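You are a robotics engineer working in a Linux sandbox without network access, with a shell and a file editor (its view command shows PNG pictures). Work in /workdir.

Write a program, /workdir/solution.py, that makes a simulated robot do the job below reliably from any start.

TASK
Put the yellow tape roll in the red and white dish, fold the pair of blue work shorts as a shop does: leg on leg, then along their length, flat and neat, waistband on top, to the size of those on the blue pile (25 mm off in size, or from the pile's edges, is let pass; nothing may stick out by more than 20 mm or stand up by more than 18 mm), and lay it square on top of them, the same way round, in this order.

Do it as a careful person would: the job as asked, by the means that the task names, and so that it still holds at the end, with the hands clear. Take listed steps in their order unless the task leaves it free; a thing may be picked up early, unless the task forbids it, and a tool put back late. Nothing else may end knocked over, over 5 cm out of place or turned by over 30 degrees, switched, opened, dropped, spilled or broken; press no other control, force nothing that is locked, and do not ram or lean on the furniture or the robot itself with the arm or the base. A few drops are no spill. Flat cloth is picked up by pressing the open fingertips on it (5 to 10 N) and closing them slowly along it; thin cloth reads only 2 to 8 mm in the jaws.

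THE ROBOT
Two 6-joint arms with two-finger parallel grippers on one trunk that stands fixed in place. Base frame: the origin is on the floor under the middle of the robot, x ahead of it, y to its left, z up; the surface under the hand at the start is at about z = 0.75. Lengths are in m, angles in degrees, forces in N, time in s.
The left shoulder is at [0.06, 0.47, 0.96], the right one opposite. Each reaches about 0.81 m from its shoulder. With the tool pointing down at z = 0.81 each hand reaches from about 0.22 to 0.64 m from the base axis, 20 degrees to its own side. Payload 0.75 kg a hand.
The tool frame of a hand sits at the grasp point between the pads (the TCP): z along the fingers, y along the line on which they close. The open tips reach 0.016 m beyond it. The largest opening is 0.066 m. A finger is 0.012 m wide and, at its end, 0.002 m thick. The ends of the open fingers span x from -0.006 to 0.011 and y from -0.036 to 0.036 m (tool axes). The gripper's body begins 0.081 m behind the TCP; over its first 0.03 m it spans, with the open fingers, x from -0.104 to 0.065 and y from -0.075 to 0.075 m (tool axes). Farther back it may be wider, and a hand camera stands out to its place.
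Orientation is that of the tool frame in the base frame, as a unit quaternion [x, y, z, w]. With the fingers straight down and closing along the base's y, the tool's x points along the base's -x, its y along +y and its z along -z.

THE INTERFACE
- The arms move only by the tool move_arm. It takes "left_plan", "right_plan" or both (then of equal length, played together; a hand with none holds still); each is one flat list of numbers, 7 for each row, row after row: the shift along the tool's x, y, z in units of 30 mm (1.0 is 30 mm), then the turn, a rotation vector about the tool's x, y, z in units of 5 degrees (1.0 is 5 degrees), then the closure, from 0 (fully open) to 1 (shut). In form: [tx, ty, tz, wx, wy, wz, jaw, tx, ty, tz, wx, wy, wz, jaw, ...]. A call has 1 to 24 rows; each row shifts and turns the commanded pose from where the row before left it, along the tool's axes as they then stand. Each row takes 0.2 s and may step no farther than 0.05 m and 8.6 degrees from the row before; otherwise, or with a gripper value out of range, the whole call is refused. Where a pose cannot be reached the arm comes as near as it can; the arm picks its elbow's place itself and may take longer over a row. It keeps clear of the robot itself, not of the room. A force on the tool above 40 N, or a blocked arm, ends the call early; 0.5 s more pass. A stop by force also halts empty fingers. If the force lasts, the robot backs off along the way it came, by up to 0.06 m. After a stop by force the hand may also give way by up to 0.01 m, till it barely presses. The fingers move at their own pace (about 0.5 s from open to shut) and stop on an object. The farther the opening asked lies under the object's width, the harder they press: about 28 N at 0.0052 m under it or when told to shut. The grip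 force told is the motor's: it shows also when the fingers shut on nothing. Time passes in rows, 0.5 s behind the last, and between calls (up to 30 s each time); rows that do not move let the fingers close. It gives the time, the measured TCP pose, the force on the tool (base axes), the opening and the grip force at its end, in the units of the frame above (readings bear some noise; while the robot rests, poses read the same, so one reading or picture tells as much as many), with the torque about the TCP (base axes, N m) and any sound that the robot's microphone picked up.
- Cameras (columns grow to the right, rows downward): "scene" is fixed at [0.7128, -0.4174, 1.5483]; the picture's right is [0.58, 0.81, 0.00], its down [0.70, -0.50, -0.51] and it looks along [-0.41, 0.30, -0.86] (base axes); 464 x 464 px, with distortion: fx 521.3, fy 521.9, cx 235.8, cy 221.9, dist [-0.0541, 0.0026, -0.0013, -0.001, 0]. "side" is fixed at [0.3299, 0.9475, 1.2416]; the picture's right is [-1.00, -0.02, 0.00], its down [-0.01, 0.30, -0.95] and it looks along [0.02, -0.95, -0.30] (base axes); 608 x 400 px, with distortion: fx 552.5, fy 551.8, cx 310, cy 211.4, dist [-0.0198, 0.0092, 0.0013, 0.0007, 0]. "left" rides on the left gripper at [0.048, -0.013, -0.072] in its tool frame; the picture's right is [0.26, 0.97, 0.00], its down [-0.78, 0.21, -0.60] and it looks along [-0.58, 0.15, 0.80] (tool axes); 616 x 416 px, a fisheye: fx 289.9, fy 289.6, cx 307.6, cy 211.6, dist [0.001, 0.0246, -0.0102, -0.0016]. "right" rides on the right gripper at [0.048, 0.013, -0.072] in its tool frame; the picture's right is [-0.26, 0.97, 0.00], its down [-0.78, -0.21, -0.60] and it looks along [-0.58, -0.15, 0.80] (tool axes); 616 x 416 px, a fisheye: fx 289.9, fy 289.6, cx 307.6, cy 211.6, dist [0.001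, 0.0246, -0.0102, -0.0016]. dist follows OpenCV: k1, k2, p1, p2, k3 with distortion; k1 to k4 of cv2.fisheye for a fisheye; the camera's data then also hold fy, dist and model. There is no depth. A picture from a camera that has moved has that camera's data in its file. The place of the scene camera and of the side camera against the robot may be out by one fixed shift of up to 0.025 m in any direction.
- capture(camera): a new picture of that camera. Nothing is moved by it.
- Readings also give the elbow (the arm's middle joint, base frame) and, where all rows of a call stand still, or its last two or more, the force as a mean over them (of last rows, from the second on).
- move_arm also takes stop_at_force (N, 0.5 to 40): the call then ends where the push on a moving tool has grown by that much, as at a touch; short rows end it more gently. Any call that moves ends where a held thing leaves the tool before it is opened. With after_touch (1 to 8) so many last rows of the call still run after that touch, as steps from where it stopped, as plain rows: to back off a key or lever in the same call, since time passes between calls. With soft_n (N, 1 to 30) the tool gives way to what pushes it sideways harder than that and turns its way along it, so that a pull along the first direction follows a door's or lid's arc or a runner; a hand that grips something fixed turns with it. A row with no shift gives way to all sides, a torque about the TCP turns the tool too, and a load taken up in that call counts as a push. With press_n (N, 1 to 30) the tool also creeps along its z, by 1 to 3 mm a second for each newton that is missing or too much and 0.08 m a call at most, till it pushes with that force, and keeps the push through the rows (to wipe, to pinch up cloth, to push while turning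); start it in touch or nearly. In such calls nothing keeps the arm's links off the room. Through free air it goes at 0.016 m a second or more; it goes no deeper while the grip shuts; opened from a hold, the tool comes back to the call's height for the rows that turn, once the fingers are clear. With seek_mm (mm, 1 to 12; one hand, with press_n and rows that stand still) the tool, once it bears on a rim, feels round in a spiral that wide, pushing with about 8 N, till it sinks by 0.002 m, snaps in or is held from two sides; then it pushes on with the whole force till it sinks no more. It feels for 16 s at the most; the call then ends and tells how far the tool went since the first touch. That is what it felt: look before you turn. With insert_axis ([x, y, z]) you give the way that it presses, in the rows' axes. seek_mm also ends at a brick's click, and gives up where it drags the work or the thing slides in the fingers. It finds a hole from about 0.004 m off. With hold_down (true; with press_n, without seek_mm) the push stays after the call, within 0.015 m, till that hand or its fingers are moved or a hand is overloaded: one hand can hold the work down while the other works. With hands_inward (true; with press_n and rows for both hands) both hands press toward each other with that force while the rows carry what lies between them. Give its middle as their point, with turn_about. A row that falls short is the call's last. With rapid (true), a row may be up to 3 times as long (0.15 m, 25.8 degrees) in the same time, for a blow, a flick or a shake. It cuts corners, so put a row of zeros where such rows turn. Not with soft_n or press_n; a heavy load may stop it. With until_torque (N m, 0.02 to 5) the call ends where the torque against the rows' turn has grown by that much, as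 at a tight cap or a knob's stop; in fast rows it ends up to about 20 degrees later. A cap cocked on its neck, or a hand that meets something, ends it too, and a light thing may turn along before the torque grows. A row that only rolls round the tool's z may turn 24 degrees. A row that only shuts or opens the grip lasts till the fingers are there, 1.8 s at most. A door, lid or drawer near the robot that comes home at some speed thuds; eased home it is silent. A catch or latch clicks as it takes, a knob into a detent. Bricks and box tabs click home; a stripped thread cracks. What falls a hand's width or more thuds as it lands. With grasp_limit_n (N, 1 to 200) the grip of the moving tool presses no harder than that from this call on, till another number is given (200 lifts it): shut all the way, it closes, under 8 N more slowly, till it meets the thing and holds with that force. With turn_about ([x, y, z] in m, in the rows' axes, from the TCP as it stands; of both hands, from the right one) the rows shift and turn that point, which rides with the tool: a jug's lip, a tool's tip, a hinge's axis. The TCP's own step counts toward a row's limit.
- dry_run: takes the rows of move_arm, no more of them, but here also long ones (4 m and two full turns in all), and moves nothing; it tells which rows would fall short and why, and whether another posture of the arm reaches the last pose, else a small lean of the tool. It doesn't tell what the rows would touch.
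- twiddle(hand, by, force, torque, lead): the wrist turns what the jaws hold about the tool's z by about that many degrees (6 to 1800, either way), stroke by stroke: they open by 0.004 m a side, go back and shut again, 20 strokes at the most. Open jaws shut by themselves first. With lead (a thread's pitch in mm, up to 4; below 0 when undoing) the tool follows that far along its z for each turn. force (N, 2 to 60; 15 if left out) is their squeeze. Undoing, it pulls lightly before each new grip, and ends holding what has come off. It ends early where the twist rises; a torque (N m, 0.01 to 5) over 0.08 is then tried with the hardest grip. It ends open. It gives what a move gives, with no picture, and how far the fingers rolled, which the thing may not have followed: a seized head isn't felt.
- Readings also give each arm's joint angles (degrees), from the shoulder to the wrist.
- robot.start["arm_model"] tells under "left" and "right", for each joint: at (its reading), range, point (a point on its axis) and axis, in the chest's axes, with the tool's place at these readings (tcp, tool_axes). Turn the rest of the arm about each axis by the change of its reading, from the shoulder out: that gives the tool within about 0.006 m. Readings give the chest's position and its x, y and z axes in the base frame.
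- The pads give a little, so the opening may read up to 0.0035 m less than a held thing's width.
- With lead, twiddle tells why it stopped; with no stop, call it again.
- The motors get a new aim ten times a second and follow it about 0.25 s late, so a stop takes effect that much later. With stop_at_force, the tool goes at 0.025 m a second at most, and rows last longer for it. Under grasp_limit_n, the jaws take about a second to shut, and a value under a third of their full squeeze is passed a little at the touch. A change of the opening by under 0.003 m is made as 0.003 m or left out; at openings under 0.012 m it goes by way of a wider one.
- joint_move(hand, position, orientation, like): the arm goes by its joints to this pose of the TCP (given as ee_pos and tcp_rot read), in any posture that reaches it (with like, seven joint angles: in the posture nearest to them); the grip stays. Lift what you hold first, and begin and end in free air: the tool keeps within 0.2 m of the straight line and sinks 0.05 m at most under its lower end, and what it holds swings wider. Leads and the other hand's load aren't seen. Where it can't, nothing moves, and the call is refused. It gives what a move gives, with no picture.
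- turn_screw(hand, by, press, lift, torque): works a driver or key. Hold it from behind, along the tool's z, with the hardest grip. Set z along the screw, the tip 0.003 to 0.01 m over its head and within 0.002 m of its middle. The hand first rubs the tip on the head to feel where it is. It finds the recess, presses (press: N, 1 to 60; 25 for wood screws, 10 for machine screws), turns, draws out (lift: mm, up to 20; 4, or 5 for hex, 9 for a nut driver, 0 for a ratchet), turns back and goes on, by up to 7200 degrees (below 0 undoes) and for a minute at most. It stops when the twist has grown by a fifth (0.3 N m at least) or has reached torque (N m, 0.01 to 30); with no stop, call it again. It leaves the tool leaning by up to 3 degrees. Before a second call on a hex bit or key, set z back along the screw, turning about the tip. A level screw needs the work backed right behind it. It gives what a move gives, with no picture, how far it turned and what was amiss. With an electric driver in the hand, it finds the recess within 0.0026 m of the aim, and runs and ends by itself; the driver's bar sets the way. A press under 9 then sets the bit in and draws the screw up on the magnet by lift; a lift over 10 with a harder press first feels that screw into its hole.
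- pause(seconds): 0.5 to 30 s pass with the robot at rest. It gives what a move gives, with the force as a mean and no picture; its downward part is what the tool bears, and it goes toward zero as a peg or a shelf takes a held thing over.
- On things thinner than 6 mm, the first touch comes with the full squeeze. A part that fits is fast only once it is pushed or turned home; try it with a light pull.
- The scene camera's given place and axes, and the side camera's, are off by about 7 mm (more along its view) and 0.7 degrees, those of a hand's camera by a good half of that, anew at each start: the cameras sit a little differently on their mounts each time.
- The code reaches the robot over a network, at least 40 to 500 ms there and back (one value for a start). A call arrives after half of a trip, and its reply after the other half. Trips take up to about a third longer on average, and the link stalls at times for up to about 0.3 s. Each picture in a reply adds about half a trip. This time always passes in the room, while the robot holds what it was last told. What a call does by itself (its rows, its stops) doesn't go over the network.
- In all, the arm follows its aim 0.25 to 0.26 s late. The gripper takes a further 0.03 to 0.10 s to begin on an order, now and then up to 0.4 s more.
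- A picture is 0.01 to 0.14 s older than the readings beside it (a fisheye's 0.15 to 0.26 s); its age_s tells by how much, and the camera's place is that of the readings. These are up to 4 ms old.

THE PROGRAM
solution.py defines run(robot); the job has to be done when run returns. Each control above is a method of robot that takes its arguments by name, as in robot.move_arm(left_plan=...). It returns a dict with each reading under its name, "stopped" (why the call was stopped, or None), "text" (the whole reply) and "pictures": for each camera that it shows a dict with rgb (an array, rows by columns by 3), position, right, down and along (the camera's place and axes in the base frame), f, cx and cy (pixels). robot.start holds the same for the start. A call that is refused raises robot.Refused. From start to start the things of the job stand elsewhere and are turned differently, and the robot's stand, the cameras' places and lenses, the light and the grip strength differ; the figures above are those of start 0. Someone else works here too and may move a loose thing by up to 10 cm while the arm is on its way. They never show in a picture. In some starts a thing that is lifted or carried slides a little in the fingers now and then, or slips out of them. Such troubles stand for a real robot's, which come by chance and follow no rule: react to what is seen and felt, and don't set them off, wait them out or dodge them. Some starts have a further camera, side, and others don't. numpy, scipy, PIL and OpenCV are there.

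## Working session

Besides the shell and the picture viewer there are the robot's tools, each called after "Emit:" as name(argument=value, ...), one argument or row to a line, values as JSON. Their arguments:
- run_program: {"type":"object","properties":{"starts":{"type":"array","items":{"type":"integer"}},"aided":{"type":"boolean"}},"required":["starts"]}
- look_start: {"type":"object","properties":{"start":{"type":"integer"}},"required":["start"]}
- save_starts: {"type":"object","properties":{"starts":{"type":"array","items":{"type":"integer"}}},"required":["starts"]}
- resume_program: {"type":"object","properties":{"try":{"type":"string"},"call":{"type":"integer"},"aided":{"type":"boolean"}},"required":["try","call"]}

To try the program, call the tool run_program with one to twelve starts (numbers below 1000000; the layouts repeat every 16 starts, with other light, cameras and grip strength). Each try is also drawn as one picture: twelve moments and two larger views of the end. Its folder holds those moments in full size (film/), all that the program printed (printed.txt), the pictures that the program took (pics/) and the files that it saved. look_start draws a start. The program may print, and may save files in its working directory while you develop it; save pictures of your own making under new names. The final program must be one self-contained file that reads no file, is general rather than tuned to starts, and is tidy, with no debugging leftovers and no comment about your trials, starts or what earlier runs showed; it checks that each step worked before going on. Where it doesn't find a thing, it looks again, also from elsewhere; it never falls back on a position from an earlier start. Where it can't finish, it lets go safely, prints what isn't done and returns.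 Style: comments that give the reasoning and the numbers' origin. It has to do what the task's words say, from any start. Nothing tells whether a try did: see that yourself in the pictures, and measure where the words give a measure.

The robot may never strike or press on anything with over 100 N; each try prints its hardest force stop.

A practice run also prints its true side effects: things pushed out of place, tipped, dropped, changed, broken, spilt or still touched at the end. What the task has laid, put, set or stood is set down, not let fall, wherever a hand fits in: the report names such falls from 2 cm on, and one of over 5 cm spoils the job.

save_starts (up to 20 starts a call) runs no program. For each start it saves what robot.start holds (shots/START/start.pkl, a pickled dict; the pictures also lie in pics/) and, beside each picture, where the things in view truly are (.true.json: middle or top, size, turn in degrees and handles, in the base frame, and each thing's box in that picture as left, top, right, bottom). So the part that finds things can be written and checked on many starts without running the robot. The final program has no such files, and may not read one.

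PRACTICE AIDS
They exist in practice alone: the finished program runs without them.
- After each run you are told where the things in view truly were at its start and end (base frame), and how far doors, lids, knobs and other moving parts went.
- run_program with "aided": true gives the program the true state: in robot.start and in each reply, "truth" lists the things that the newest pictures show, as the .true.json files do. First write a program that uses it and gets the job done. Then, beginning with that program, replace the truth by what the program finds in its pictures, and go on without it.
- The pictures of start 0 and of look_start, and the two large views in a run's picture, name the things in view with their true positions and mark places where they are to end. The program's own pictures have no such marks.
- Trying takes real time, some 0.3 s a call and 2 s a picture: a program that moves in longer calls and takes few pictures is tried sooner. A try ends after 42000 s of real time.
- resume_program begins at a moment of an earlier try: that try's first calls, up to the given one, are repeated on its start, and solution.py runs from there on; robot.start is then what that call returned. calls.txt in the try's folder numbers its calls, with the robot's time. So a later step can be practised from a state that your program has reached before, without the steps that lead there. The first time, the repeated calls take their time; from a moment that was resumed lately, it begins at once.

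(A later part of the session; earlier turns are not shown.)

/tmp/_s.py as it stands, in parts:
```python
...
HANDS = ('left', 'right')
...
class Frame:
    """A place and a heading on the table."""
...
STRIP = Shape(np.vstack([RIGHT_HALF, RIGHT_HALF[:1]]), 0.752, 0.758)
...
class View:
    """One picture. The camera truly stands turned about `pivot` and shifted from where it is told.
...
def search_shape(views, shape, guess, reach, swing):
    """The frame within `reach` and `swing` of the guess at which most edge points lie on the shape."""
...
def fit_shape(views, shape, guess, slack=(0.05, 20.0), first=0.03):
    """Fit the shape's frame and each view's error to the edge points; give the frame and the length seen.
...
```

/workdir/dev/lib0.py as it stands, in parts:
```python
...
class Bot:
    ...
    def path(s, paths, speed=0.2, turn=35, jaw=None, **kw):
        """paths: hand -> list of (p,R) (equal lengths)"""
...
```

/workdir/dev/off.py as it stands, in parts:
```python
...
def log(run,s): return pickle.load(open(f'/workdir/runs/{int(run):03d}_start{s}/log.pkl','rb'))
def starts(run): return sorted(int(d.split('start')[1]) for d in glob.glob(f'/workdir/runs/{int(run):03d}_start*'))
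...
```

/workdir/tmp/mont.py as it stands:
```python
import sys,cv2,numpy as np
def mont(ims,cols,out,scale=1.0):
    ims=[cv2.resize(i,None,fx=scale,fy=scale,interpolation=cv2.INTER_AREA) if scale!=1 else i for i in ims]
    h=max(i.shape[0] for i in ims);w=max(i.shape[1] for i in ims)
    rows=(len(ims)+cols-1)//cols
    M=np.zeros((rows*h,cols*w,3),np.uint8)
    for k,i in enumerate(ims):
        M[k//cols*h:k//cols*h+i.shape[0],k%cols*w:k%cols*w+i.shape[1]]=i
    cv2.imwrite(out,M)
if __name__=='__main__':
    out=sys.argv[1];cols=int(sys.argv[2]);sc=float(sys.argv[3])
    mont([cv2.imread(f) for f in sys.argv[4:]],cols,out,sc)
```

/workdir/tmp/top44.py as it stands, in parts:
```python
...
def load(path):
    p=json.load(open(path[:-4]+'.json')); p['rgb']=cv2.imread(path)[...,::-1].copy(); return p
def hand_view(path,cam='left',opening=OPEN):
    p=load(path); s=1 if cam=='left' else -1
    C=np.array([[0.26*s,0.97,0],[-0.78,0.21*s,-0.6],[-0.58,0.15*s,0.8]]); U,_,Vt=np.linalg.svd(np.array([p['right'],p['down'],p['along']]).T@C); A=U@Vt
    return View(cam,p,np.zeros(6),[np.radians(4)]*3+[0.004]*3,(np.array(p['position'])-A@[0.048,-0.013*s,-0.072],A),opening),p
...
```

View /workdir/tmp/m.png

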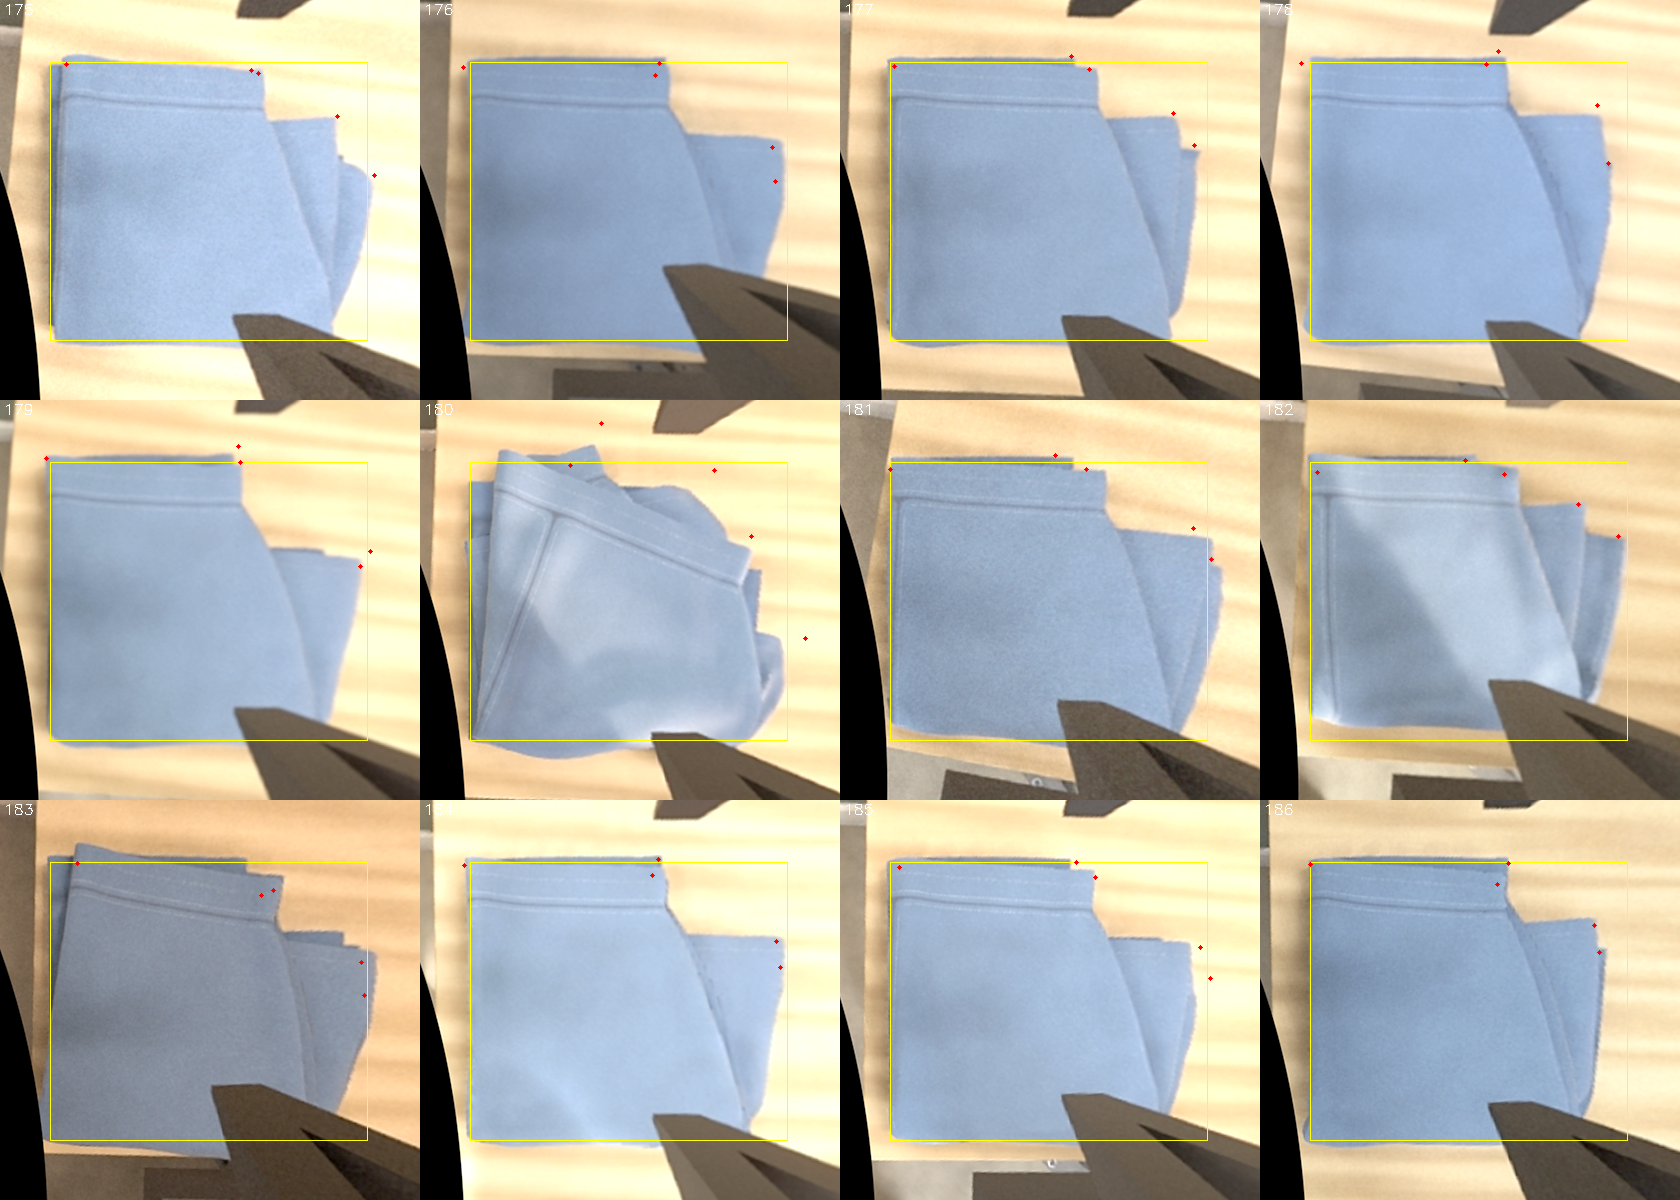

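```bash
cd /workdir; python3 tmp/ev35.py; ls runs/044_start180/pics/*.png | xargs -n1 basename | tr '\n' ' '; echo; ls runs/044_start180/film; grep capture runs/044_start180/calls.txt | tr '\n' ';'; echo; sed -n '80,108p' runs/044_start180/calls.txt | tr '\n' ';'
```

```text
104 L8 drag 22 mid [121, -127] hem [164, -310, 2] [194, -293, 5] waist [280, -194, 4] [264, -194, 15] neck [282, 0, 9]
105 L9 drag 0 mid [121, -131] hem [176, -306, 1] [192, -308, 5] waist [277, -191, 5] [263, -190, 15] neck [277, 2, 5]
106 L10 drag 0 mid [129, -140] hem [187, -316, 1] [217, -312, -2] waist [275, -211, 5] [251, -210, 18] neck [280, -19, 16]
107 L11 drag 0 mid [121, -141] hem [178, -323, 6] [205, -309, 4] waist [282, -188, 3] [264, -196, 11] neck [269, -5, 12]
114 L2 drag 0 mid [119, -133] hem [165, -298, 2] [199, -304, 5] waist [287, -199, 5] [262, -188, 21] neck [277, -3, 5]
118 L6 drag 35 mid [120, -124] hem [162, -309, 14] [208, -282, 6] waist [271, -184, 3] [254, -206, 12] neck [275, -13, 16]
125 L13 drag 34 mid [121, -129] hem [171, -311, 6] [202, -295, 4] waist [270, -194, 4] [264, -200, 14] neck [281, -7, 16]
129 L1 drag 0 mid [129, -135] hem [196, -312, -1] [224, -284, 0] waist [285, -186, 2] [274, -200, 9] neck [278, -7, 11]
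140 L12 drag 0 mid [125, -134] hem [184, -320, 0] [222, -286, 5] waist [273, -190, 2] [274, -202, 13] neck [276, -8, 11]
144 L0 drag 0 mid [121, -133] hem [162, -319, -6] [187, -309, 11] waist [278, -188, 3] [266, -190, 15] neck [270, 5, 9]
151 L7 drag 2 mid [119, -139] hem [153, -325, -2] [194, -308, 9] waist [277, -192, 3] [269, -202, 12] neck [276, -8, 19]
190 L14 drag 1 mid [124, -120] hem [163, -323, 6] [200, -297, 6] waist [272, -165, 3] [262, -190, 8] neck [275, 4, 17]
000_left.png 000_right.png 000_scene.png 000_side.png 002_left.png 003_right.png 004_scene.png 006_right.png 007_right.png 009_right.png 012_right.png 019_right.png 025_right.png 026_right.png 029_left.png 030_right.png 031_scene.png 041_left.png 054_right.png 065_scene.png 097_left.png 099_left.png 100_right.png 101_scene.png 123_right.png 124_scene.png 129_left.png 168_left.png 
00_0s.png
01_18s.png
02_33s.png
03_50s.png
04_73s.png
05_88s.png
06_111s.png
07_128s.png
08_153s.png
09_172s.png
10_203s.png
11_233s.png
2 3.8 s capture;3 4.4 s capture;4 5.8 s capture;6 7.8 s capture;7 8.4 s capture;9 10.8 s capture;11 12.5 s capture;17 21.1 s capture;22 27.8 s capture;23 28.3 s capture;25 31.3 s capture;26 31.8 s capture;27 33.2 s capture;35 48.4 s capture;45 62.3 s capture;54 82.5 s capture;80 124.0 s capture;82 127.0 s capture;83 127.5 s capture;84 128.0 s capture;102 162.3 s capture;103 162.8 s capture;107 177.5 s capture;141 232.8 s capture;
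80 124.0 s capture;81 126.7 s move_arm;82 127.0 s capture;83 127.5 s capture;84 128.0 s capture;85 130.7 s move_arm;86 131.8 s move_arm;87 132.9 s move_arm;88 134.6 s move_arm;89 135.6 s move_arm;90 136.8 s move_arm;91 138.5 s move_arm;92 140.1 s move_arm;93 143.1 s move_arm;94 144.1 s move_arm;95 146.0 s move_arm;96 147.8 s move_arm;97 153.2 s move_arm;98 156.8 s move_arm;99 158.0 s move_arm;100 159.8 s move_arm;101 162.1 s move_arm;102 162.3 s capture;103 162.8 s capture;104 166.7 s move_arm;105 172.3 s move_arm;106 177.2 s move_arm;107 177.5 s capture;108 178.9 s move_arm;
```

```bash
cd /workdir; python3 - <<'E'
import sys,glob; sys.path.insert(0,'tmp')
from mont import *
d='runs/044_start180/'
f=lambda p:cv2.rotate(cv2.imread(d+'pics/'+p+'.png'),cv2.ROTATE_180)
g=lambda p:cv2.resize(cv2.imread(d+p+'.png'),None,fx=0.9,fy=0.9)
mont([f('099_left'),f('100_right'),g('pics/101_scene'),f('123_right'),g('pics/124_scene'),f('129_left'),g('film/08_153s'),f('168_left')],3,'tmp/m.png',1.0)
E
```

```text
(no output)
```

View /workdir/tmp/m.png

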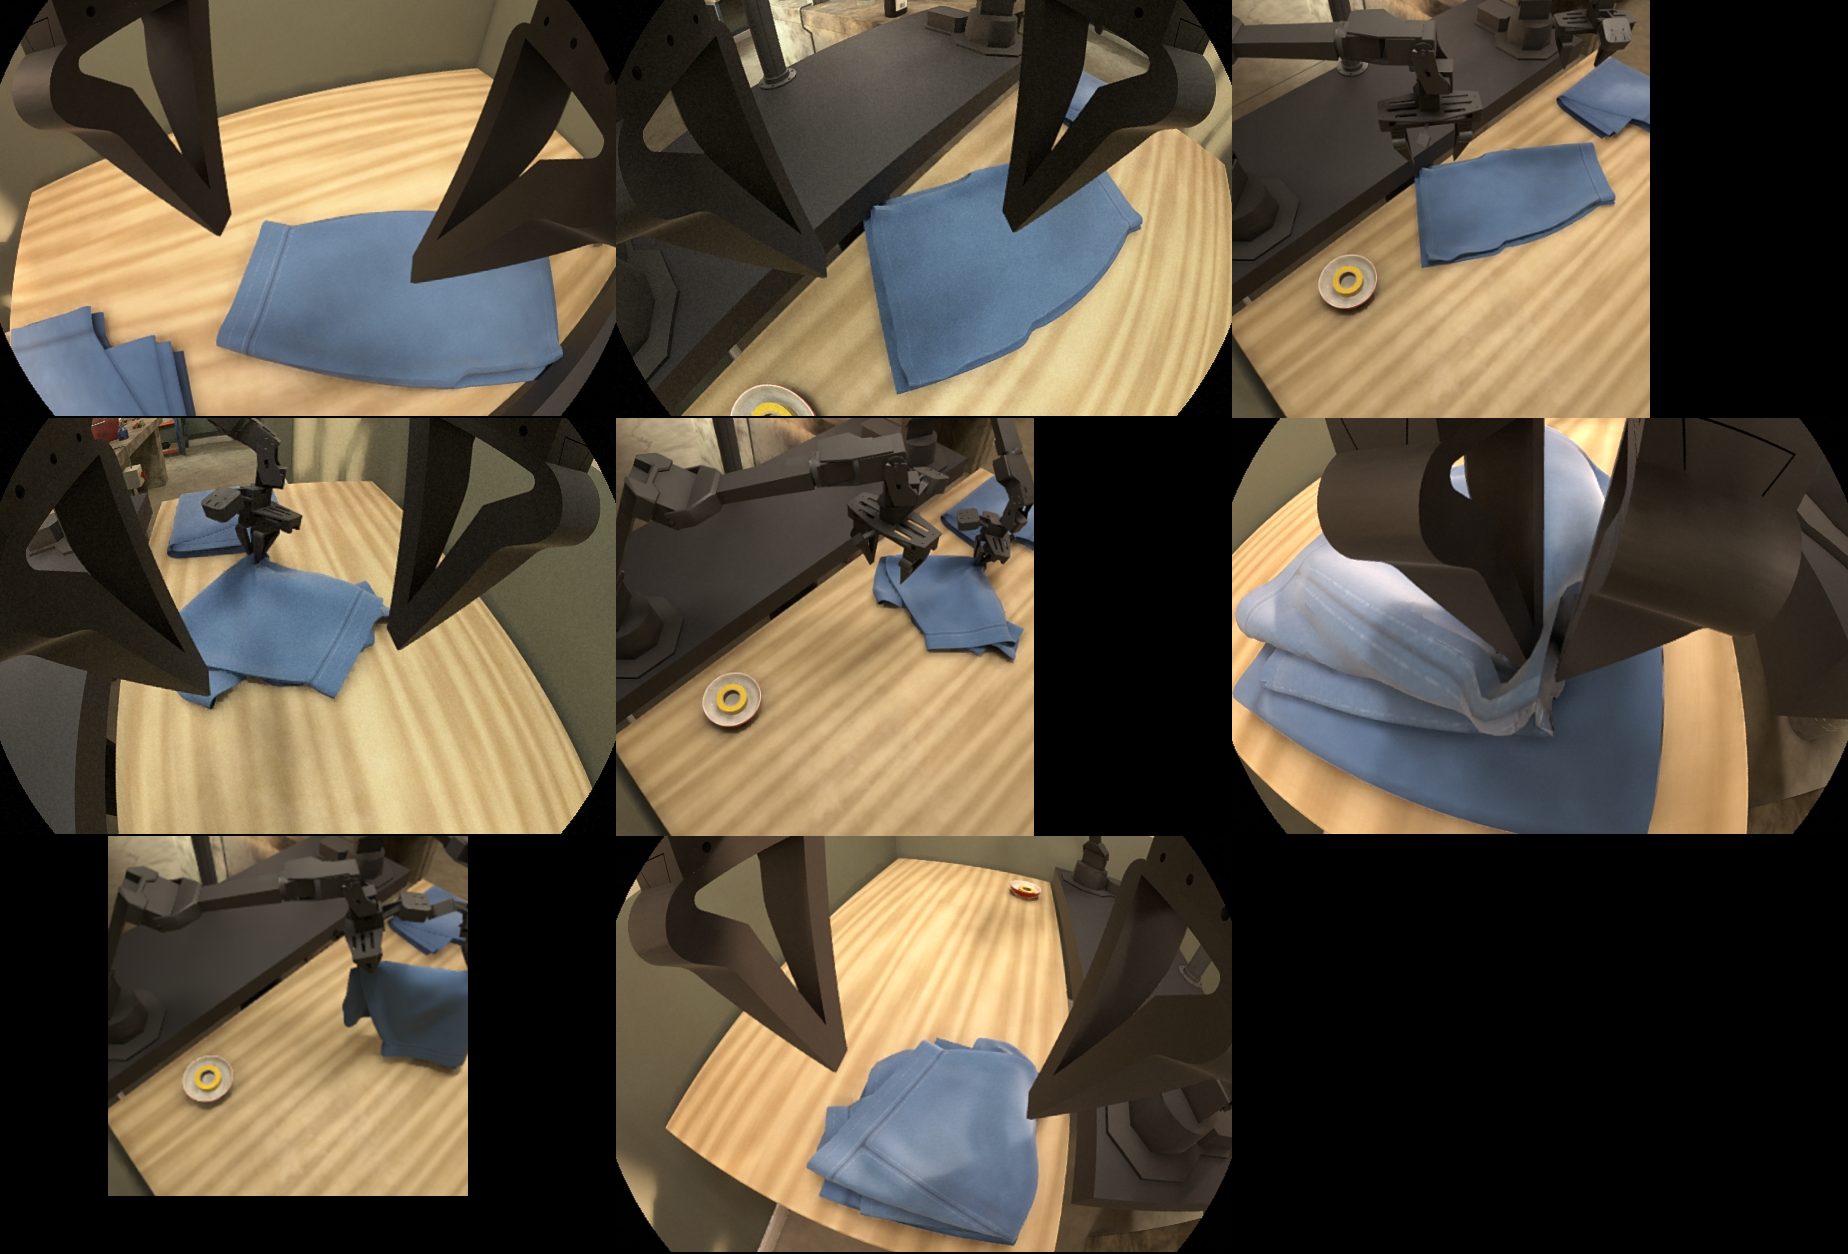

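```bash
cd /workdir; cat tmp/pw2.py | head -30; python3 - <<'E'
import re,glob
for run in (27,29,30,31,34):
    for d in sorted(glob.glob('runs/%03d_start*'%run),key=lambda d:int(d.split('start')[1])):
        try: T=open(d+'/dbg.txt').read().splitlines()
        except: continue
        out={'L':[],'R':[]}
        for l in T:
            m=re.match(r'\s*\d+ t=\S+ (\w+):\d+ (\w+) ([LR]) .* w=([\d.]+) g=(\d+)(.*)',l)
            if m and (m[1] in('fold_along_length','clamp','lift')) and any('find_strip' in x for x in T[:T.index(l)]) and float(m[4])<0.02:
                out[m[3]].append(('%s%.1f'%({'clamp':'c','lift':'l'}.get(m[1],''),1000*float(m[4])))+('!' if 'STOP' in m[6] else ''))
        print(d[5:].replace('_start','/'),'L',' '.join(out['L']),'| R',' '.join(out['R']))
E
```

```text
import sys,re,glob
for d in sorted(glob.glob('runs/0*_start*')):
    run=int(d[5:8]); s=int(d.split('start')[1])
    if run<int(sys.argv[1]): continue
    try: T=open(d+'/dbg.txt').read()
    except: continue
    i=T.rfind('fit STRIP')
    if i<0: continue
    T=T[i:].split('check_fold')[0]; out=[]
    for h in 'LR':
        m=re.findall(r'(pinch|clamp|lift|fold_along_length):\d+ \w+ %s n=.*? w=([\d.]+) g=(\d+)'%h,T)
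        out.append(h+' '+' '.join('%s%.1f'%(k[0],float(w)*1000) for k,w,g in m if float(w)<0.03))
    print('%d/%3d lay %2d'%(run,s,s%16),' | '.join(out))
027/67 L l8.3 8.2 6.7 6.1 | R l7.0 7.0 6.2 6.2
027/68 L l8.4 8.4 7.6 7.2 | R l7.6 7.6 6.4 6.2
027/69 L l7.6 7.6 6.9 6.4 | R l6.7 6.4 4.1 4.1
027/70 L l6.8 6.8 6.4 6.4 | R l7.6 7.2 6.4 6.4
027/71 L l7.5 7.5 6.8 6.5 | R l8.6 8.3 6.5 6.5
027/72 L l7.4 7.4 7.4 7.0 | R l7.8 7.8 7.0 7.0
027/74 L l7.7 7.7 6.7 6.4 | R l7.4 7.4 6.4 6.4
027/75 L l6.7 6.7 6.5 6.5 | R l7.5 7.5 6.7 6.5
027/76 L l8.4 8.1 7.0 6.1 | R l7.8 7.8 7.0 7.0
027/77 L l6.5 6.5 6.1 6.1 | R l7.8 7.5 6.1 6.1
027/78 L l4.8 l4.8 l3.6 3.6 3.6 3.6 | R l2.0 l2.0 l6.8 6.8 4.8 4.8
027/81 L  | R 
029/79 L c11.6 l11.3 11.3 7.5 7.2 | R c8.1 l7.5 7.5 6.4 6.4
029/80 L c7.2 l7.2 7.2 6.4 6.4 | R c8.0 l8.0 8.0 6.4 6.4
029/82 L c7.7 l7.6 7.6 6.7 6.3 | R c10.6 l8.8 8.6 6.5 6.5
029/83 L c9.2 l7.0 7.0 5.9 5.6 | R c10.4 l10.0 10.0 5.6 5.6
029/84 L c7.8 l7.4 7.4 6.8 6.3 | R c6.8 l6.1 6.3 5.3 5.3
029/87 L c13.3 l6.8 6.8 6.5 6.1 | R c7.8 l7.1 7.1 6.5 6.5
029/90 L c7.7 l7.0 7.0 7.0 6.7 | R c8.0 l7.0 6.7 5.8 5.8
029/91 L c7.3 l7.3 7.3 6.3 6.3 | R c7.9 l7.9 7.9 6.3 6.3
029/92 L c6.5 l6.5 6.5 6.1 6.1 | R c7.5 l7.1 7.1 6.5 6.1
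029/93 L c7.1 l6.9 6.9 6.4 6.2 | R c8.6 l8.1 8.1 6.5 6.5
029/94 L c2.3 l2.3 c5.8 l5.5 c9.9 l8.1 7.8 6.4 6.1 | R c6.1 l6.1 6.1 5.5 5.5
029/97 L c6.5 l6.5 6.5 6.1 6.1 | R c7.2 l7.2 7.2 6.1 6.1
030/85 L c8.7 l3.0 c7.2 l6.8 6.8 6.5 6.1 | R c9.1 l7.2 7.2 5.7 5.7
030/95 L c7.8 l7.3 7.3 6.7 6.2 | R c8.4 l7.6 7.6 6.2 6.2
030/96 L c9.7 l8.6 8.6 6.8 6.5 | R c10.4 l10.4 10.1 5.8 5.8
030/99 L c10.1 l9.7 9.7 9.2 9.2 | R c8.8 l8.0 8.0 6.2 6.2
030/100 L c8.8 l8.0 8.0 7.2 7.2 | R c6.8 l3.6 c7.6 l7.2 7.2 6.4 6.4
030/103 L c6.8 l6.6 6.6 6.1 6.0 | R c7.7 l7.5 7.5 6.5 6.5
030/108 L c8.9 l8.5 8.5 7.4 7.3 | R c10.1 l8.3 8.2 6.7 6.7
030/109 L c8.2 l8.2 8.2 7.0 6.2 | R c3.5 l3.1 c12.5 l7.4 7.4 6.2 6.2
030/110 L c11.8 l11.2 9.6 4.2 4.2 | R c6.4 l6.1 6.1 5.1 5.1
030/111 L c10.9 l6.5 6.5 6.0 6.0 | R c8.1 l7.8 7.8 6.5 6.5
030/115 L c7.7 l7.7 7.7 6.7 6.4 | R c8.0 l7.3 7.3 5.9 5.9
030/124 L c6.7 l6.5 6.7 6.1 5.9 | R c7.8 l7.8 7.6 6.3 6.3
031/86 L c9.6 l6.9 6.6 6.6 6.3 | R c8.6 l7.9 7.9 6.9 6.9
031/88 L c6.3 l6.3 6.3 5.9 5.6 | R c8.6 l8.3 7.9 6.9 6.6
031/89 L c7.8 l7.5 7.5 6.9 6.3 | R c9.6 l6.9 6.9 5.7 5.4
031/98 L c6.2 l6.2 6.2 5.9 5.9 | R c7.0 l7.0 7.0 5.9 5.9
031/101 L c12.8 l10.8 10.4 9.6 9.6 | R c10.4 l8.0 7.6 6.4 6.4
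031/112 L c8.0 l7.6 7.4 6.8 6.5 | R c8.0 l7.4 7.2 5.5 5.3
031/113 L c6.7 l6.3 6.3 6.0 6.0 | R c10.0 l7.5 7.5 6.3 6.3
031/116 L c8.0 l7.4 7.2 6.6 6.2 | R c11.0 l10.9 10.9 5.4 5.3
031/119 L c7.3 l7.0 7.0 7.0 7.0 | R c7.8 l7.5 7.3 6.2 6.2
031/126 L c2.3 l2.3 c10.3 l9.5 9.5 2.3 2.3 | R c7.2 l6.8 6.8 6.1 6.1
031/127 L c3.5 l3.5 c7.4 l7.4 7.4 7.0 6.2 | R c10.1 l9.0 9.0 8.2 8.2
031/131 L c10.3 l9.2 9.2 8.5 8.5 | R c7.6 l7.1 7.1 6.0 6.0
034/102 L c11.2 l7.9 7.9 7.2 6.8 | R c7.9 l7.6 7.6 6.5 6.5
034/117 L c6.7 l6.7 6.7 6.3 6.1 | R c7.4 l7.4 7.2 6.3 6.3
034/128 L c7.4 l7.2 7.2 6.6 6.2 | R c7.3 l7.2 7.2 6.0 6.0
034/132 L c7.1 l6.8 6.8 6.5 6.1 | R c8.5 l8.2 8.2 6.5 6.5
034/133 L c6.9 l6.7 6.6 6.1 6.0 | R c8.3 l7.6 7.6 6.6 6.6
034/135 L c12.6 l7.8 7.8 6.7 6.7 | R c7.8 l7.8 7.6 6.2 5.9
034/142 L c11.5 l6.3 6.3 6.0 5.7 | R c6.5 l6.0 6.0 5.5 5.5
034/143 L c7.3 l7.3 7.3 6.7 6.4 | R c8.1 l8.1 8.1 6.4 6.4
034/147 L c8.0 l7.6 7.6 6.8 6.0 | R c3.6 l3.6 c10.0 l6.4 6.0 5.6 5.6
034/158 L c13.5 l6.3 6.3 6.3 6.0 | R c7.8 l7.5 7.2 6.0 6.0
034/163 L c6.4 l6.2 6.2 6.2 6.2 | R c7.6 l7.6 7.6 6.2 6.2
034/174 L c7.2 l7.2 7.2 6.4 6.4 | R c2.8 l2.4 c2.0 l2.0 c7.2 l6.8 6.8 4.8 4.8
```

```bash
cd /workdir; cat > tmp/gap.py <<'E'
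import sys; sys.path.insert(0,'dev')
from off import *
rows=[]
for run in (27,29,30,31,34):
  for s in starts(run):
    try: L=log(run,s)
    except Exception: continue
    i=[k for k,e in enumerate(L) if e[0].startswith('move fold_along_length')]
    if len(i)<3: continue
    c=[k for k,e in enumerate(L[:i[0]]) if e[0].startswith('move') and e[1]['left_gripper_width']<0.02 and e[1]['right_gripper_width']<0.02 and k>i[0]-8]
    ks=[i[0]-1]+i[:3]
    st=[L[k][1] for k in ks]
    tip=lambda r,h:np.array(r[h+'_ee_pos'])
    gap=[np.linalg.norm(tip(r,'left')-tip(r,'right'))*1000 for r in st]
    w=lambda h:[r[h+'_gripper_width']*1000 for r in st]
    d=tip(st[2],'left')-tip(st[2],'right'); d/=np.linalg.norm(d)
    F=[np.array(st[2][h+'_contact_force'])@d for h in HANDS]
    rows.append((min(w('left')[2],w('right')[2]),'%d/%d gap %s dz %.0f L %s R %s F %s'%(run,s,np.round(gap),1000*(tip(st[2],'left')-tip(st[2],'right'))[2],np.round(w('left'),1),np.round(w('right'),1),np.round(F))))
for r in sorted(rows): print(r[1])
E
python3 tmp/gap.py
```

```text
31/126 gap [211. 209. 208. 204.] dz -8 L [9.5 9.5 2.3 2.3] R [6.8 6.8 6.1 6.1] F [ -9. -19.]
27/78 gap [211. 210. 206. 207.] dz -10 L [3.6 3.6 3.6 3.6] R [6.8 6.8 4.8 4.8] F [ -9. -17.]
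27/69 gap [211. 210. 206. 207.] dz -12 L [7.6 7.6 6.9 6.4] R [6.7 6.4 4.1 4.1] F [ -7. -16.]
30/110 gap [214. 211. 203. 206.] dz -7 L [11.2  9.6  4.2  4.2] R [6.1 6.1 5.1 5.1] F [ -8. -18.]
34/174 gap [201. 208. 200. 210.] dz -6 L [7.2 7.2 6.4 6.4] R [6.8 6.8 4.8 4.8] F [-10. -18.]
29/84 gap [213. 212. 207. 206.] dz -6 L [7.4 7.4 6.8 6.3] R [6.1 6.3 5.3 5.3] F [ -7. -18.]
31/116 gap [200. 204. 208. 202.] dz -6 L [7.4 7.2 6.6 6.2] R [10.9 10.9  5.4  5.3] F [-1. -3.]
29/94 gap [208. 205. 200. 209.] dz -10 L [8.1 7.8 6.4 6.1] R [6.1 6.1 5.5 5.5] F [ -9. -18.]
31/112 gap [210. 211. 206. 206.] dz -6 L [7.6 7.4 6.8 6.5] R [7.4 7.2 5.5 5.3] F [ -6. -17.]
34/142 gap [201. 203. 197. 209.] dz -4 L [6.3 6.3 6.  5.7] R [6.  6.  5.5 5.5] F [ -5. -15.]
29/83 gap [213. 213. 207. 204.] dz -9 L [7.  7.  5.9 5.6] R [10.  10.   5.6  5.6] F [ -6. -19.]
34/147 gap [195. 206. 202. 201.] dz -8 L [7.6 7.6 6.8 6. ] R [6.4 6.  5.6 5.6] F [-7. -4.]
30/85 gap [203. 204. 204. 206.] dz -12 L [6.8 6.8 6.5 6.1] R [7.2 7.2 5.7 5.7] F [ -8. -15.]
31/89 gap [209. 210. 209. 205.] dz -8 L [7.5 7.5 6.9 6.3] R [6.9 6.9 5.7 5.4] F [ -6. -16.]
29/90 gap [212. 210. 208. 205.] dz -3 L [7.  7.  7.  6.7] R [7.  6.7 5.8 5.8] F [ -5. -16.]
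30/96 gap [212. 210. 206. 206.] dz -2 L [8.6 8.6 6.8 6.5] R [10.4 10.1  5.8  5.8] F [ -7. -16.]
30/115 gap [197. 204. 206. 207.] dz -13 L [7.7 7.7 6.7 6.4] R [7.3 7.3 5.9 5.9] F [ -6. -15.]
31/88 gap [212. 210. 208. 203.] dz 2 L [6.3 6.3 5.9 5.6] R [8.3 7.9 6.9 6.6] F [ -5. -18.]
31/98 gap [215. 213. 207. 203.] dz -8 L [6.2 6.2 5.9 5.9] R [7.  7.  5.9 5.9] F [ -8. -19.]
30/111 gap [210. 210. 206. 208.] dz -4 L [6.5 6.5 6.  6. ] R [7.8 7.8 6.5 6.5] F [ -7. -17.]
31/113 gap [211. 212. 205. 205.] dz -8 L [6.3 6.3 6.  6. ] R [7.5 7.5 6.3 6.3] F [ -3. -17.]
31/131 gap [206. 210. 208. 203.] dz -6 L [9.2 9.2 8.5 8.5] R [7.1 7.1 6.  6. ] F [ -4. -18.]
34/128 gap [202. 205. 209. 205.] dz -6 L [7.2 7.2 6.6 6.2] R [7.2 7.2 6.  6. ] F [ -7. -18.]
34/158 gap [210. 210. 201. 209.] dz -9 L [6.3 6.3 6.3 6. ] R [7.5 7.2 6.  6. ] F [ -7. -18.]
27/77 gap [204. 207. 204. 208.] dz -2 L [6.5 6.5 6.1 6.1] R [7.8 7.5 6.1 6.1] F [ -3. -17.]
29/92 gap [206. 208. 205. 206.] dz -9 L [6.5 6.5 6.1 6.1] R [7.1 7.1 6.5 6.1] F [ -7. -18.]
29/97 gap [205. 209. 207. 202.] dz -5 L [6.5 6.5 6.1 6.1] R [7.2 7.2 6.1 6.1] F [ -7. -19.]
30/103 gap [210. 207. 208. 204.] dz -7 L [6.6 6.6 6.1 6. ] R [7.5 7.5 6.5 6.5] F [ -4. -18.]
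30/124 gap [212. 211. 207. 205.] dz -8 L [6.5 6.7 6.1 5.9] R [7.8 7.6 6.3 6.3] F [ -5. -16.]
34/133 gap [198. 206. 205. 207.] dz -7 L [6.7 6.6 6.1 6. ] R [7.6 7.6 6.6 6.6] F [ -7. -16.]
27/67 gap [211. 210. 208. 200.] dz -5 L [8.3 8.2 6.7 6.1] R [7.  7.  6.2 6.2] F [  1. -18.]
30/109 gap [202. 209. 206. 205.] dz -5 L [8.2 8.2 7.  6.2] R [7.4 7.4 6.2 6.2] F [-8. -6.]
30/95 gap [210. 210. 205. 204.] dz -4 L [7.3 7.3 6.7 6.2] R [7.6 7.6 6.2 6.2] F [ -7. -18.]
30/99 gap [209. 211. 209. 203.] dz -7 L [9.7 9.7 9.2 9.2] R [8.  8.  6.2 6.2] F [ -5. -18.]
31/119 gap [209. 211. 207. 210.] dz -0 L [7. 7. 7. 7.] R [7.5 7.3 6.2 6.2] F [ -2. -18.]
34/135 gap [212. 208. 207. 204.] dz -3 L [7.8 7.8 6.7 6.7] R [7.8 7.6 6.2 5.9] F [ -2. -14.]
34/163 gap [204. 208. 206. 204.] dz -0 L [6.2 6.2 6.2 6.2] R [7.6 7.6 6.2 6.2] F [ -3. -15.]
29/91 gap [205. 211. 208. 201.] dz -5 L [7.3 7.3 6.3 6.3] R [7.9 7.9 6.3 6.3] F [ -6. -16.]
34/117 gap [198. 206. 203. 209.] dz -6 L [6.7 6.7 6.3 6.1] R [7.4 7.2 6.3 6.3] F [-8. -7.]
27/68 gap [214. 211. 208. 204.] dz -9 L [8.4 8.4 7.6 7.2] R [7.6 7.6 6.4 6.2] F [ -6. -18.]
27/70 gap [206. 210. 206. 206.] dz -12 L [6.8 6.8 6.4 6.4] R [7.6 7.2 6.4 6.4] F [ -6. -19.]
27/74 gap [205. 206. 207. 207.] dz -2 L [7.7 7.7 6.7 6.4] R [7.4 7.4 6.4 6.4] F [ -1. -17.]
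29/79 gap [211. 210. 206. 206.] dz -7 L [11.3 11.3  7.5  7.2] R [7.5 7.5 6.4 6.4] F [ -6. -14.]
29/80 gap [212. 211. 208. 205.] dz -4 L [7.2 7.2 6.4 6.4] R [8.  8.  6.4 6.4] F [ -5. -16.]
29/93 gap [205. 208. 206. 205.] dz -8 L [6.9 6.9 6.4 6.2] R [8.1 8.1 6.5 6.5] F [ -7. -17.]
30/100 gap [208. 209. 208. 204.] dz -10 L [8.  8.  7.2 7.2] R [7.2 7.2 6.4 6.4] F [ -5. -10.]
31/101 gap [209. 212. 209. 205.] dz -8 L [10.8 10.4  9.6  9.6] R [8.  7.6 6.4 6.4] F [ -3. -13.]
34/143 gap [212. 209. 208. 206.] dz -2 L [7.3 7.3 6.7 6.4] R [8.1 8.1 6.4 6.4] F [ -1. -17.]
27/71 gap [204. 204. 207. 205.] dz -7 L [7.5 7.5 6.8 6.5] R [8.6 8.3 6.5 6.5] F [ -3. -17.]
27/75 gap [212. 211. 207. 204.] dz -7 L [6.7 6.7 6.5 6.5] R [7.5 7.5 6.7 6.5] F [ -7. -16.]
29/82 gap [207. 208. 208. 206.] dz -10 L [7.6 7.6 6.7 6.3] R [8.8 8.6 6.5 6.5] F [ -7. -12.]
29/87 gap [207. 209. 205. 206.] dz 0 L [6.8 6.8 6.5 6.1] R [7.1 7.1 6.5 6.5] F [-2. -5.]
34/102 gap [212. 209. 207. 208.] dz -10 L [7.9 7.9 7.2 6.8] R [7.6 7.6 6.5 6.5] F [ -5. -15.]
34/132 gap [199. 205. 207. 210.] dz -4 L [6.8 6.8 6.5 6.1] R [8.2 8.2 6.5 6.5] F [ -6. -17.]
31/86 gap [213. 212. 205. 209.] dz -10 L [6.9 6.6 6.6 6.3] R [7.9 7.9 6.9 6.9] F [-7. -2.]
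30/108 gap [211. 210. 206. 206.] dz -9 L [8.5 8.5 7.4 7.3] R [8.3 8.2 6.7 6.7] F [ -7. -18.]
27/72 gap [213. 212. 206. 205.] dz -4 L [7.4 7.4 7.4 7. ] R [7.8 7.8 7.  7. ] F [-3. -1.]
27/76 gap [201. 206. 208. 206.] dz -6 L [8.4 8.1 7.  6.1] R [7.8 7.8 7.  7. ] F [ -5. -19.]
31/127 gap [210. 210. 208. 207.] dz -9 L [7.4 7.4 7.  6.2] R [9.  9.  8.2 8.2] F [ -6. -16.]
```

```bash
cd /workdir; python3 tmp/fin.py 34 | cut -c1-200; cat > tmp/strip180.py <<'E'
import sys,glob; sys.path.insert(0,'dev'); sys.path.insert(0,'tmp')
from top44 import *
d='runs/044_start180/pics/'
vs=[hand_view(d+'099_left.png')[0],hand_view(d+'100_right.png','right')[0],View('scene',load(d+'101_scene.png'),np.zeros(6),[np.radians(0.8)]*3+[0.015]*3)]
g=Frame((0.135,-0.07),53)
f,seen=fit_shape(vs,STRIP,search_shape(vs,STRIP,g,0.06,10)); np.set_printoptions(precision=4)
print(f.origin,f.angle,seen,[(v.pivot,v.error[:3]) for v in vs[:2]])
E
python3 tmp/strip180.py
```

```text
== 102  pile moved [0, 0] 0.0 fit err [0, -1] 0.1 
   ext [[230, -295, -3], [265, 4, 11], [17, -5, 21], [6, -280, 11]] hemL,R [202, -323, 3] [230, -295, -3] waistR,L [279, -180, 2] [267, -199, 9] neck [266, -6, 14]
    releas 25/48, find_s 23/35, placed 17/37, pat 18/28, pat 18/27, pat 17/27, pat 17/25, pat 10/25, pat 9/24
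== 117  pile moved [-4, 3] 1.0 fit err [-6, 6] 0.1 
   ext [[196, -323, 3], [272, 1, 3], [20, -6, 5], [-12, -270, 14]] hemL,R [162, -331, -16] [196, -323, 3] waistR,L [280, -186, 3] [269, -201, 11] neck [272, -6, 10]
    releas 24/40, find_s 15/27, placed 12/38, pat 14/27, pat 17/27, pat 17/26, pat 16/26, pat 11/26
== 128  pile moved [0, 0] 0.0 fit err [-2, 2] 0.0 
   ext [[193, -314, 8], [271, -10, 2], [12, -10, 2], [-2, -290, -4]] hemL,R [160, -329, -7] [193, -314, 8] waistR,L [279, -197, 2] [266, -202, 19] neck [268, -8, 10]
    releas 21/34, find_s 20/28, placed 26/37, pat 26/30, pat 26/27, pat 25/27, pat 19/27
== 132  pile moved [0, 0] 0.0 fit err [4, 2] -0.4 
   ext [[193, -314, 6], [280, -7, 11], [18, -5, 15], [-6, -296, -1]] hemL,R [142, -324, -22] [193, -314, 6] waistR,L [277, -198, 3] [279, -203, 16] neck [280, -7, 11]
    releas 22/27, find_s 17/24, placed 17/35, pat 17/26, pat 18/25, pat 18/24, pat 16/25, pat 16/24
== 133  pile moved [0, 0] 0.0 fit err [-3, 6] 0.0 
   ext [[205, -319, -1], [271, 9, 3], [27, 4, 3], [13, -284, -1]] hemL,R [175, -322, -10] [205, -319, -1] waistR,L [281, -186, 3] [274, -183, 14] neck [271, 9, 3]
    releas 18/38, find_s 17/37, placed 17/38, pat 17/29, pat 18/28, pat 19/28, pat 14/28
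== 135  pile moved [0, 0] 0.0 fit err [-8, -1] 1.2 
   ext [[274, -20, 8], [11, -1, 18], [-10, -299, 1], [180, -310, 10]] hemL,R [145, -337, -22] [180, -310, 10] waistR,L [271, -196, 3] [256, -223, 17] neck [271, -34, 21]
    releas 27/46, find_s 16/26, placed 19/37, pat 19/27, pat 19/25, pat 18/24, pat 17/22
== 142  pile moved [0, 0] 0.0 fit err [0, 5] -0.5 
   ext [[204, -302, 7], [268, -2, 10], [23, 8, 15], [-15, -262, 3]] hemL,R [180, -321, 5] [204, -302, 7] waistR,L [261, -182, 4] [248, -208, 10] neck [267, -13, 12]
    releas 22/31, find_s 18/24, placed 14/40, pat 14/27, pat 15/26, pat 15/24, pat 15/23, pat 10/23
== 143  pile moved [0, 1] 0.0 fit err [0, 2] -0.1 
   ext [[199, -309, 6], [278, -18, 18], [8, -15, 19], [-10, -288, 4]] hemL,R [162, -331, -12] [199, -309, 6] waistR,L [278, -200, 4] [263, -216, 7] neck [277, -25, 24]
    releas 27/42, find_s 24/40, placed 13/35, pat 13/27, pat 12/27, pat 8/27, pat 7/26
== 147  pile moved [-1, 1] 0.0 fit err [4, 1] -0.7 
   ext [[203, -311, -2], [280, 2, 14], [11, -4, 18], [-5, -276, 9]] hemL,R [184, -313, 1] [203, -311, -2] waistR,L [299, -179, 0] [269, -199, 8] neck [279, -9, 16]
    releas 22/46, find_s 16/44, placed 11/35, pat 11/27, pat 12/27, pat 12/26, pat 8/26, pat 8/24
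== 158  pile moved [0, 0] 0.0 fit err [-2, 7] -0.9 
   ext [[189, -321, 12], [268, 9, 11], [13, 9, 18], [-7, -267, 2]] hemL,R [189, -321, 12] [210, -295, 8] waistR,L [274, -163, 4] [256, -201, 9] neck [266, -7, 18]
    releas 19/39, find_s 18/24, placed 9/35, pat 10/28, pat 10/25, pat 9/25
== 163  pile moved [0, 0] 0.0 fit err [12, 2] -1.0 
   ext [[209, -298, 6], [279, -3, 7], [9, 3, 7], [-8, -263, 8]] hemL,R [178, -307, 1] [209, -298, 6] waistR,L [279, -195, 5] [266, -195, 14] neck [279, -3, 7]
    releas 22/52, find_s 20/51, placed 18/35, pat 18/26, pat 19/26, pat 19/25, pat 20/25, pat 14/24
== 174  pile moved [0, 0] 0.0 fit err [3, 3] -0.8 
   ext [[203, -307, 15], [262, 5, 7], [17, 11, 13], [-10, -259, 5]] hemL,R [186, -301, 15] [203, -307, 15] waistR,L [271, -171, 3] [244, -208, 13] neck [259, -12, 16]
    releas 26/50, find_s 22/41, placed 15/33, pat 15/29, pat 16/30, pat 16/28, pat 17/25, pat 13/25
[ 0.1345 -0.0666] 51.11810174698619 1.3900000000000001 [(array([0.3684, 0.2035, 1.0454]), array([-0.0015, -0.0227, -0.0126])), (array([ 0.3461, -0.1947,  1.0572]), array([-0.0801, -0.079 ,  0.0472]))]
```

```bash
cd /workdir; awk '/fit STRIP/{f=1} f' runs/034_start132/dbg.txt | grep -v 'cap\|==' | head -34 | cut -c1-150
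```

```text
    fit STRIP guess [ 0.111 -0.064] 50.3 -> [ 0.117 -0.064] 49.3 seen 1.43 left w=[0.  1.6 1.3] dp=[-0.  3.  2.] right w=[-4.  -0.4  1.2] dp=[ 0. -3. 
 87 t=111.6(2764) approach:677 move L n=8 p=[0.287 0.069 0.789] d=[ 9 -2  1] F=[ 0 -1  3] w=0.0660 g=0  
 87 t=111.6(2764) approach:677 move R n=8 p=[ 0.444 -0.066  0.792] d=[2 3 5] F=[-9 -8  2] w=0.0656 g=0  
 88 t=112.4(2796) touch:667 settle L n=1 p=[0.279 0.072 0.784] d=[ 1  1 -3] F=[ 3 -7 -3] w=0.0660 g=0  
 88 t=112.4(2796) touch:667 settle R n=1 p=[ 0.445 -0.066  0.79 ] d=[3 3 3] F=[6 6 1] w=0.0656 g=0  
 89 t=113.5(2846) touch:668 move L n=2 p=[0.277 0.072 0.775] d=[-1  1  4] F=[ 1 -2  5] w=0.0660 g=0  
 89 t=113.5(2846) touch:668 move R n=2 p=[ 0.444 -0.068  0.777] d=[2 1 6] F=[ 5  4 13] w=0.0660 g=1  
 90 t=115.0(2918) touch:671 grip L n=4 p=[0.277 0.071 0.772] d=[-1 -1  1] F=[-3  6 13] w=0.0660 g=0 press_n=8 
 90 t=115.0(2918) touch:671 grip R n=4 p=[ 0.444 -0.068  0.777] d=[2 1 6] F=[ 0  0 11] w=0.0660 g=1 press_n=8 
 91 t=115.8(2965) touch:667 settle L n=1 p=[0.277 0.072 0.786] d=[-1  0 -1] F=[-1  0 -6] w=0.0660 g=0  
 92 t=116.8(3005) touch:668 move L n=2 p=[0.28  0.066 0.779] d=[ 2 -6  8] F=[ 0 -2  4] w=0.0660 g=0  
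 93 t=118.2(3064) touch:671 grip L n=4 p=[0.281 0.064 0.772] d=[ 3 -8  1] F=[-6  9 16] w=0.0660 g=0 press_n=8 
 94 t=119.6(3131) touch:671 grip L n=4 p=[0.281 0.064 0.773] d=[ 4 -8  0] F=[-2  3 12] w=0.0660 g=0 press_n=8 
 95 t=122.7(3290) pinch:682 shut L n=3 p=[0.284 0.062 0.773] d=[  6 -10   0] F=[-1  4 11] w=0.0071 g=20 press_n=8 
 95 t=122.7(3290) pinch:682 shut R n=3 p=[ 0.445 -0.067  0.777] d=[3 2 0] F=[-2 -3 11] w=0.0085 g=16 press_n=8 
 96 t=123.5(3337) clamp:663 shut L n=1 p=[0.284 0.061 0.773] d=[  6 -10   0] F=[-3  4 12] w=0.0071 g=20 grasp_limit_n=18.88 
 96 t=123.5(3337) clamp:663 shut R n=1 p=[ 0.445 -0.067  0.777] d=[3 2 0] F=[-1 -1 11] w=0.0085 g=17 grasp_limit_n=18.88 
 97 t=124.7(3403) lift:686 move L n=3 p=[0.288 0.056 0.798] d=[ 4 -6 -5] F=[ 0  1 -7] w=0.0068 g=20  
 97 t=124.7(3403) lift:686 move R n=3 p=[ 0.445 -0.067  0.799] d=[ 0  0 -8] F=[-1 -2 -6] w=0.0082 g=17  
 98 t=126.6(3503) fold_along_length:1089 move L n=4 p=[0.308 0.09  0.916] d=[ 1 -6 -4] F=[ 1 -2 -8] w=0.0068 g=19  
 98 t=126.6(3503) fold_along_length:1089 move R n=4 p=[ 0.468 -0.04   0.917] d=[ 1  1 -3] F=[-1  0 -7] w=0.0082 g=17  
 99 t=131.4(3703) fold_along_length:1092 move L n=20 p=[0.608 0.077 1.041] d=[-3 -5  1] F=[-15   7  -4] w=0.0065 g=18  
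 99 t=131.4(3703) fold_along_length:1092 move R n=20 p=[ 0.453 -0.06   1.045] d=[-1 -2  5] F=[-12 -13  -9] w=0.0065 g=20  
100 t=134.8(3852) fold_along_length:1094 move L n=14 p=[0.435 0.279 0.799] d=[ 5 -4  4] F=[11 -5 -4] w=0.0061 g=18  
100 t=134.8(3852) fold_along_length:1094 move R n=14 p=[0.279 0.139 0.797] d=[ 5 -3  2] F=[ -5 -16   4] w=0.0065 g=20  
101 t=135.8(3895) fold_along_length:1096 grip R n=1 p=[0.279 0.141 0.797] d=[2 0 1] F=[ -4 -12   3] w=0.0333 g=0  
102 t=137.4(3957) fold_along_length:1097 move R n=5 p=[0.293 0.123 0.922] d=[-1  3 -8] F=[ 4 10 -3] w=0.0333 g=0  
103 t=139.4(4034) check_fold:1076 move R n=7 p=[ 0.419 -0.097  1.054] d=[-1  3  4] F=[-3 -3 -6] w=0.0660 g=0  
    fit BAND_CORNER guess [0.434 0.326] -44.2 -> [0.423 0.32 ] -42.0 seen 0.31 right w=[-2.9 -0.2  1.8] dp=[0. 0. 0.] scene w=[-0.7  0.1 -1.1] dp=[ -9
107 t=143.4(4204) draw_onto_pile:1172 move L n=14 p=[0.556 0.46  0.895] d=[-3 -1 -2] F=[-14  -1  -2] w=0.0061 g=18  
108 t=148.1(4420) draw_onto_pile:1172 move L n=20 p=[0.293 0.62  0.836] d=[ 3 -1  3] F=[ 1 -1  4] w=0.0061 g=18  
    fit PILE_CORNER guess [0.247 0.678] 2.6 -> [0.243 0.681] 1.3 seen 0.23 left w=[-0.8  1.   1.5] dp=[ 0. -0. -0.]
110 t=149.5(4486) draw_onto_pile:1176 move L n=2 p=[0.275 0.639 0.822] d=[ 2 -2 -1] F=[3 0 4] w=0.0061 g=18  
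111 t=151.3(4564) draw_onto_pile:1178 grip L n=1 p=[0.275 0.639 0.821] d=[ 1 -1 -1] F=[0 0 0] w=0.0330 g=0  
```

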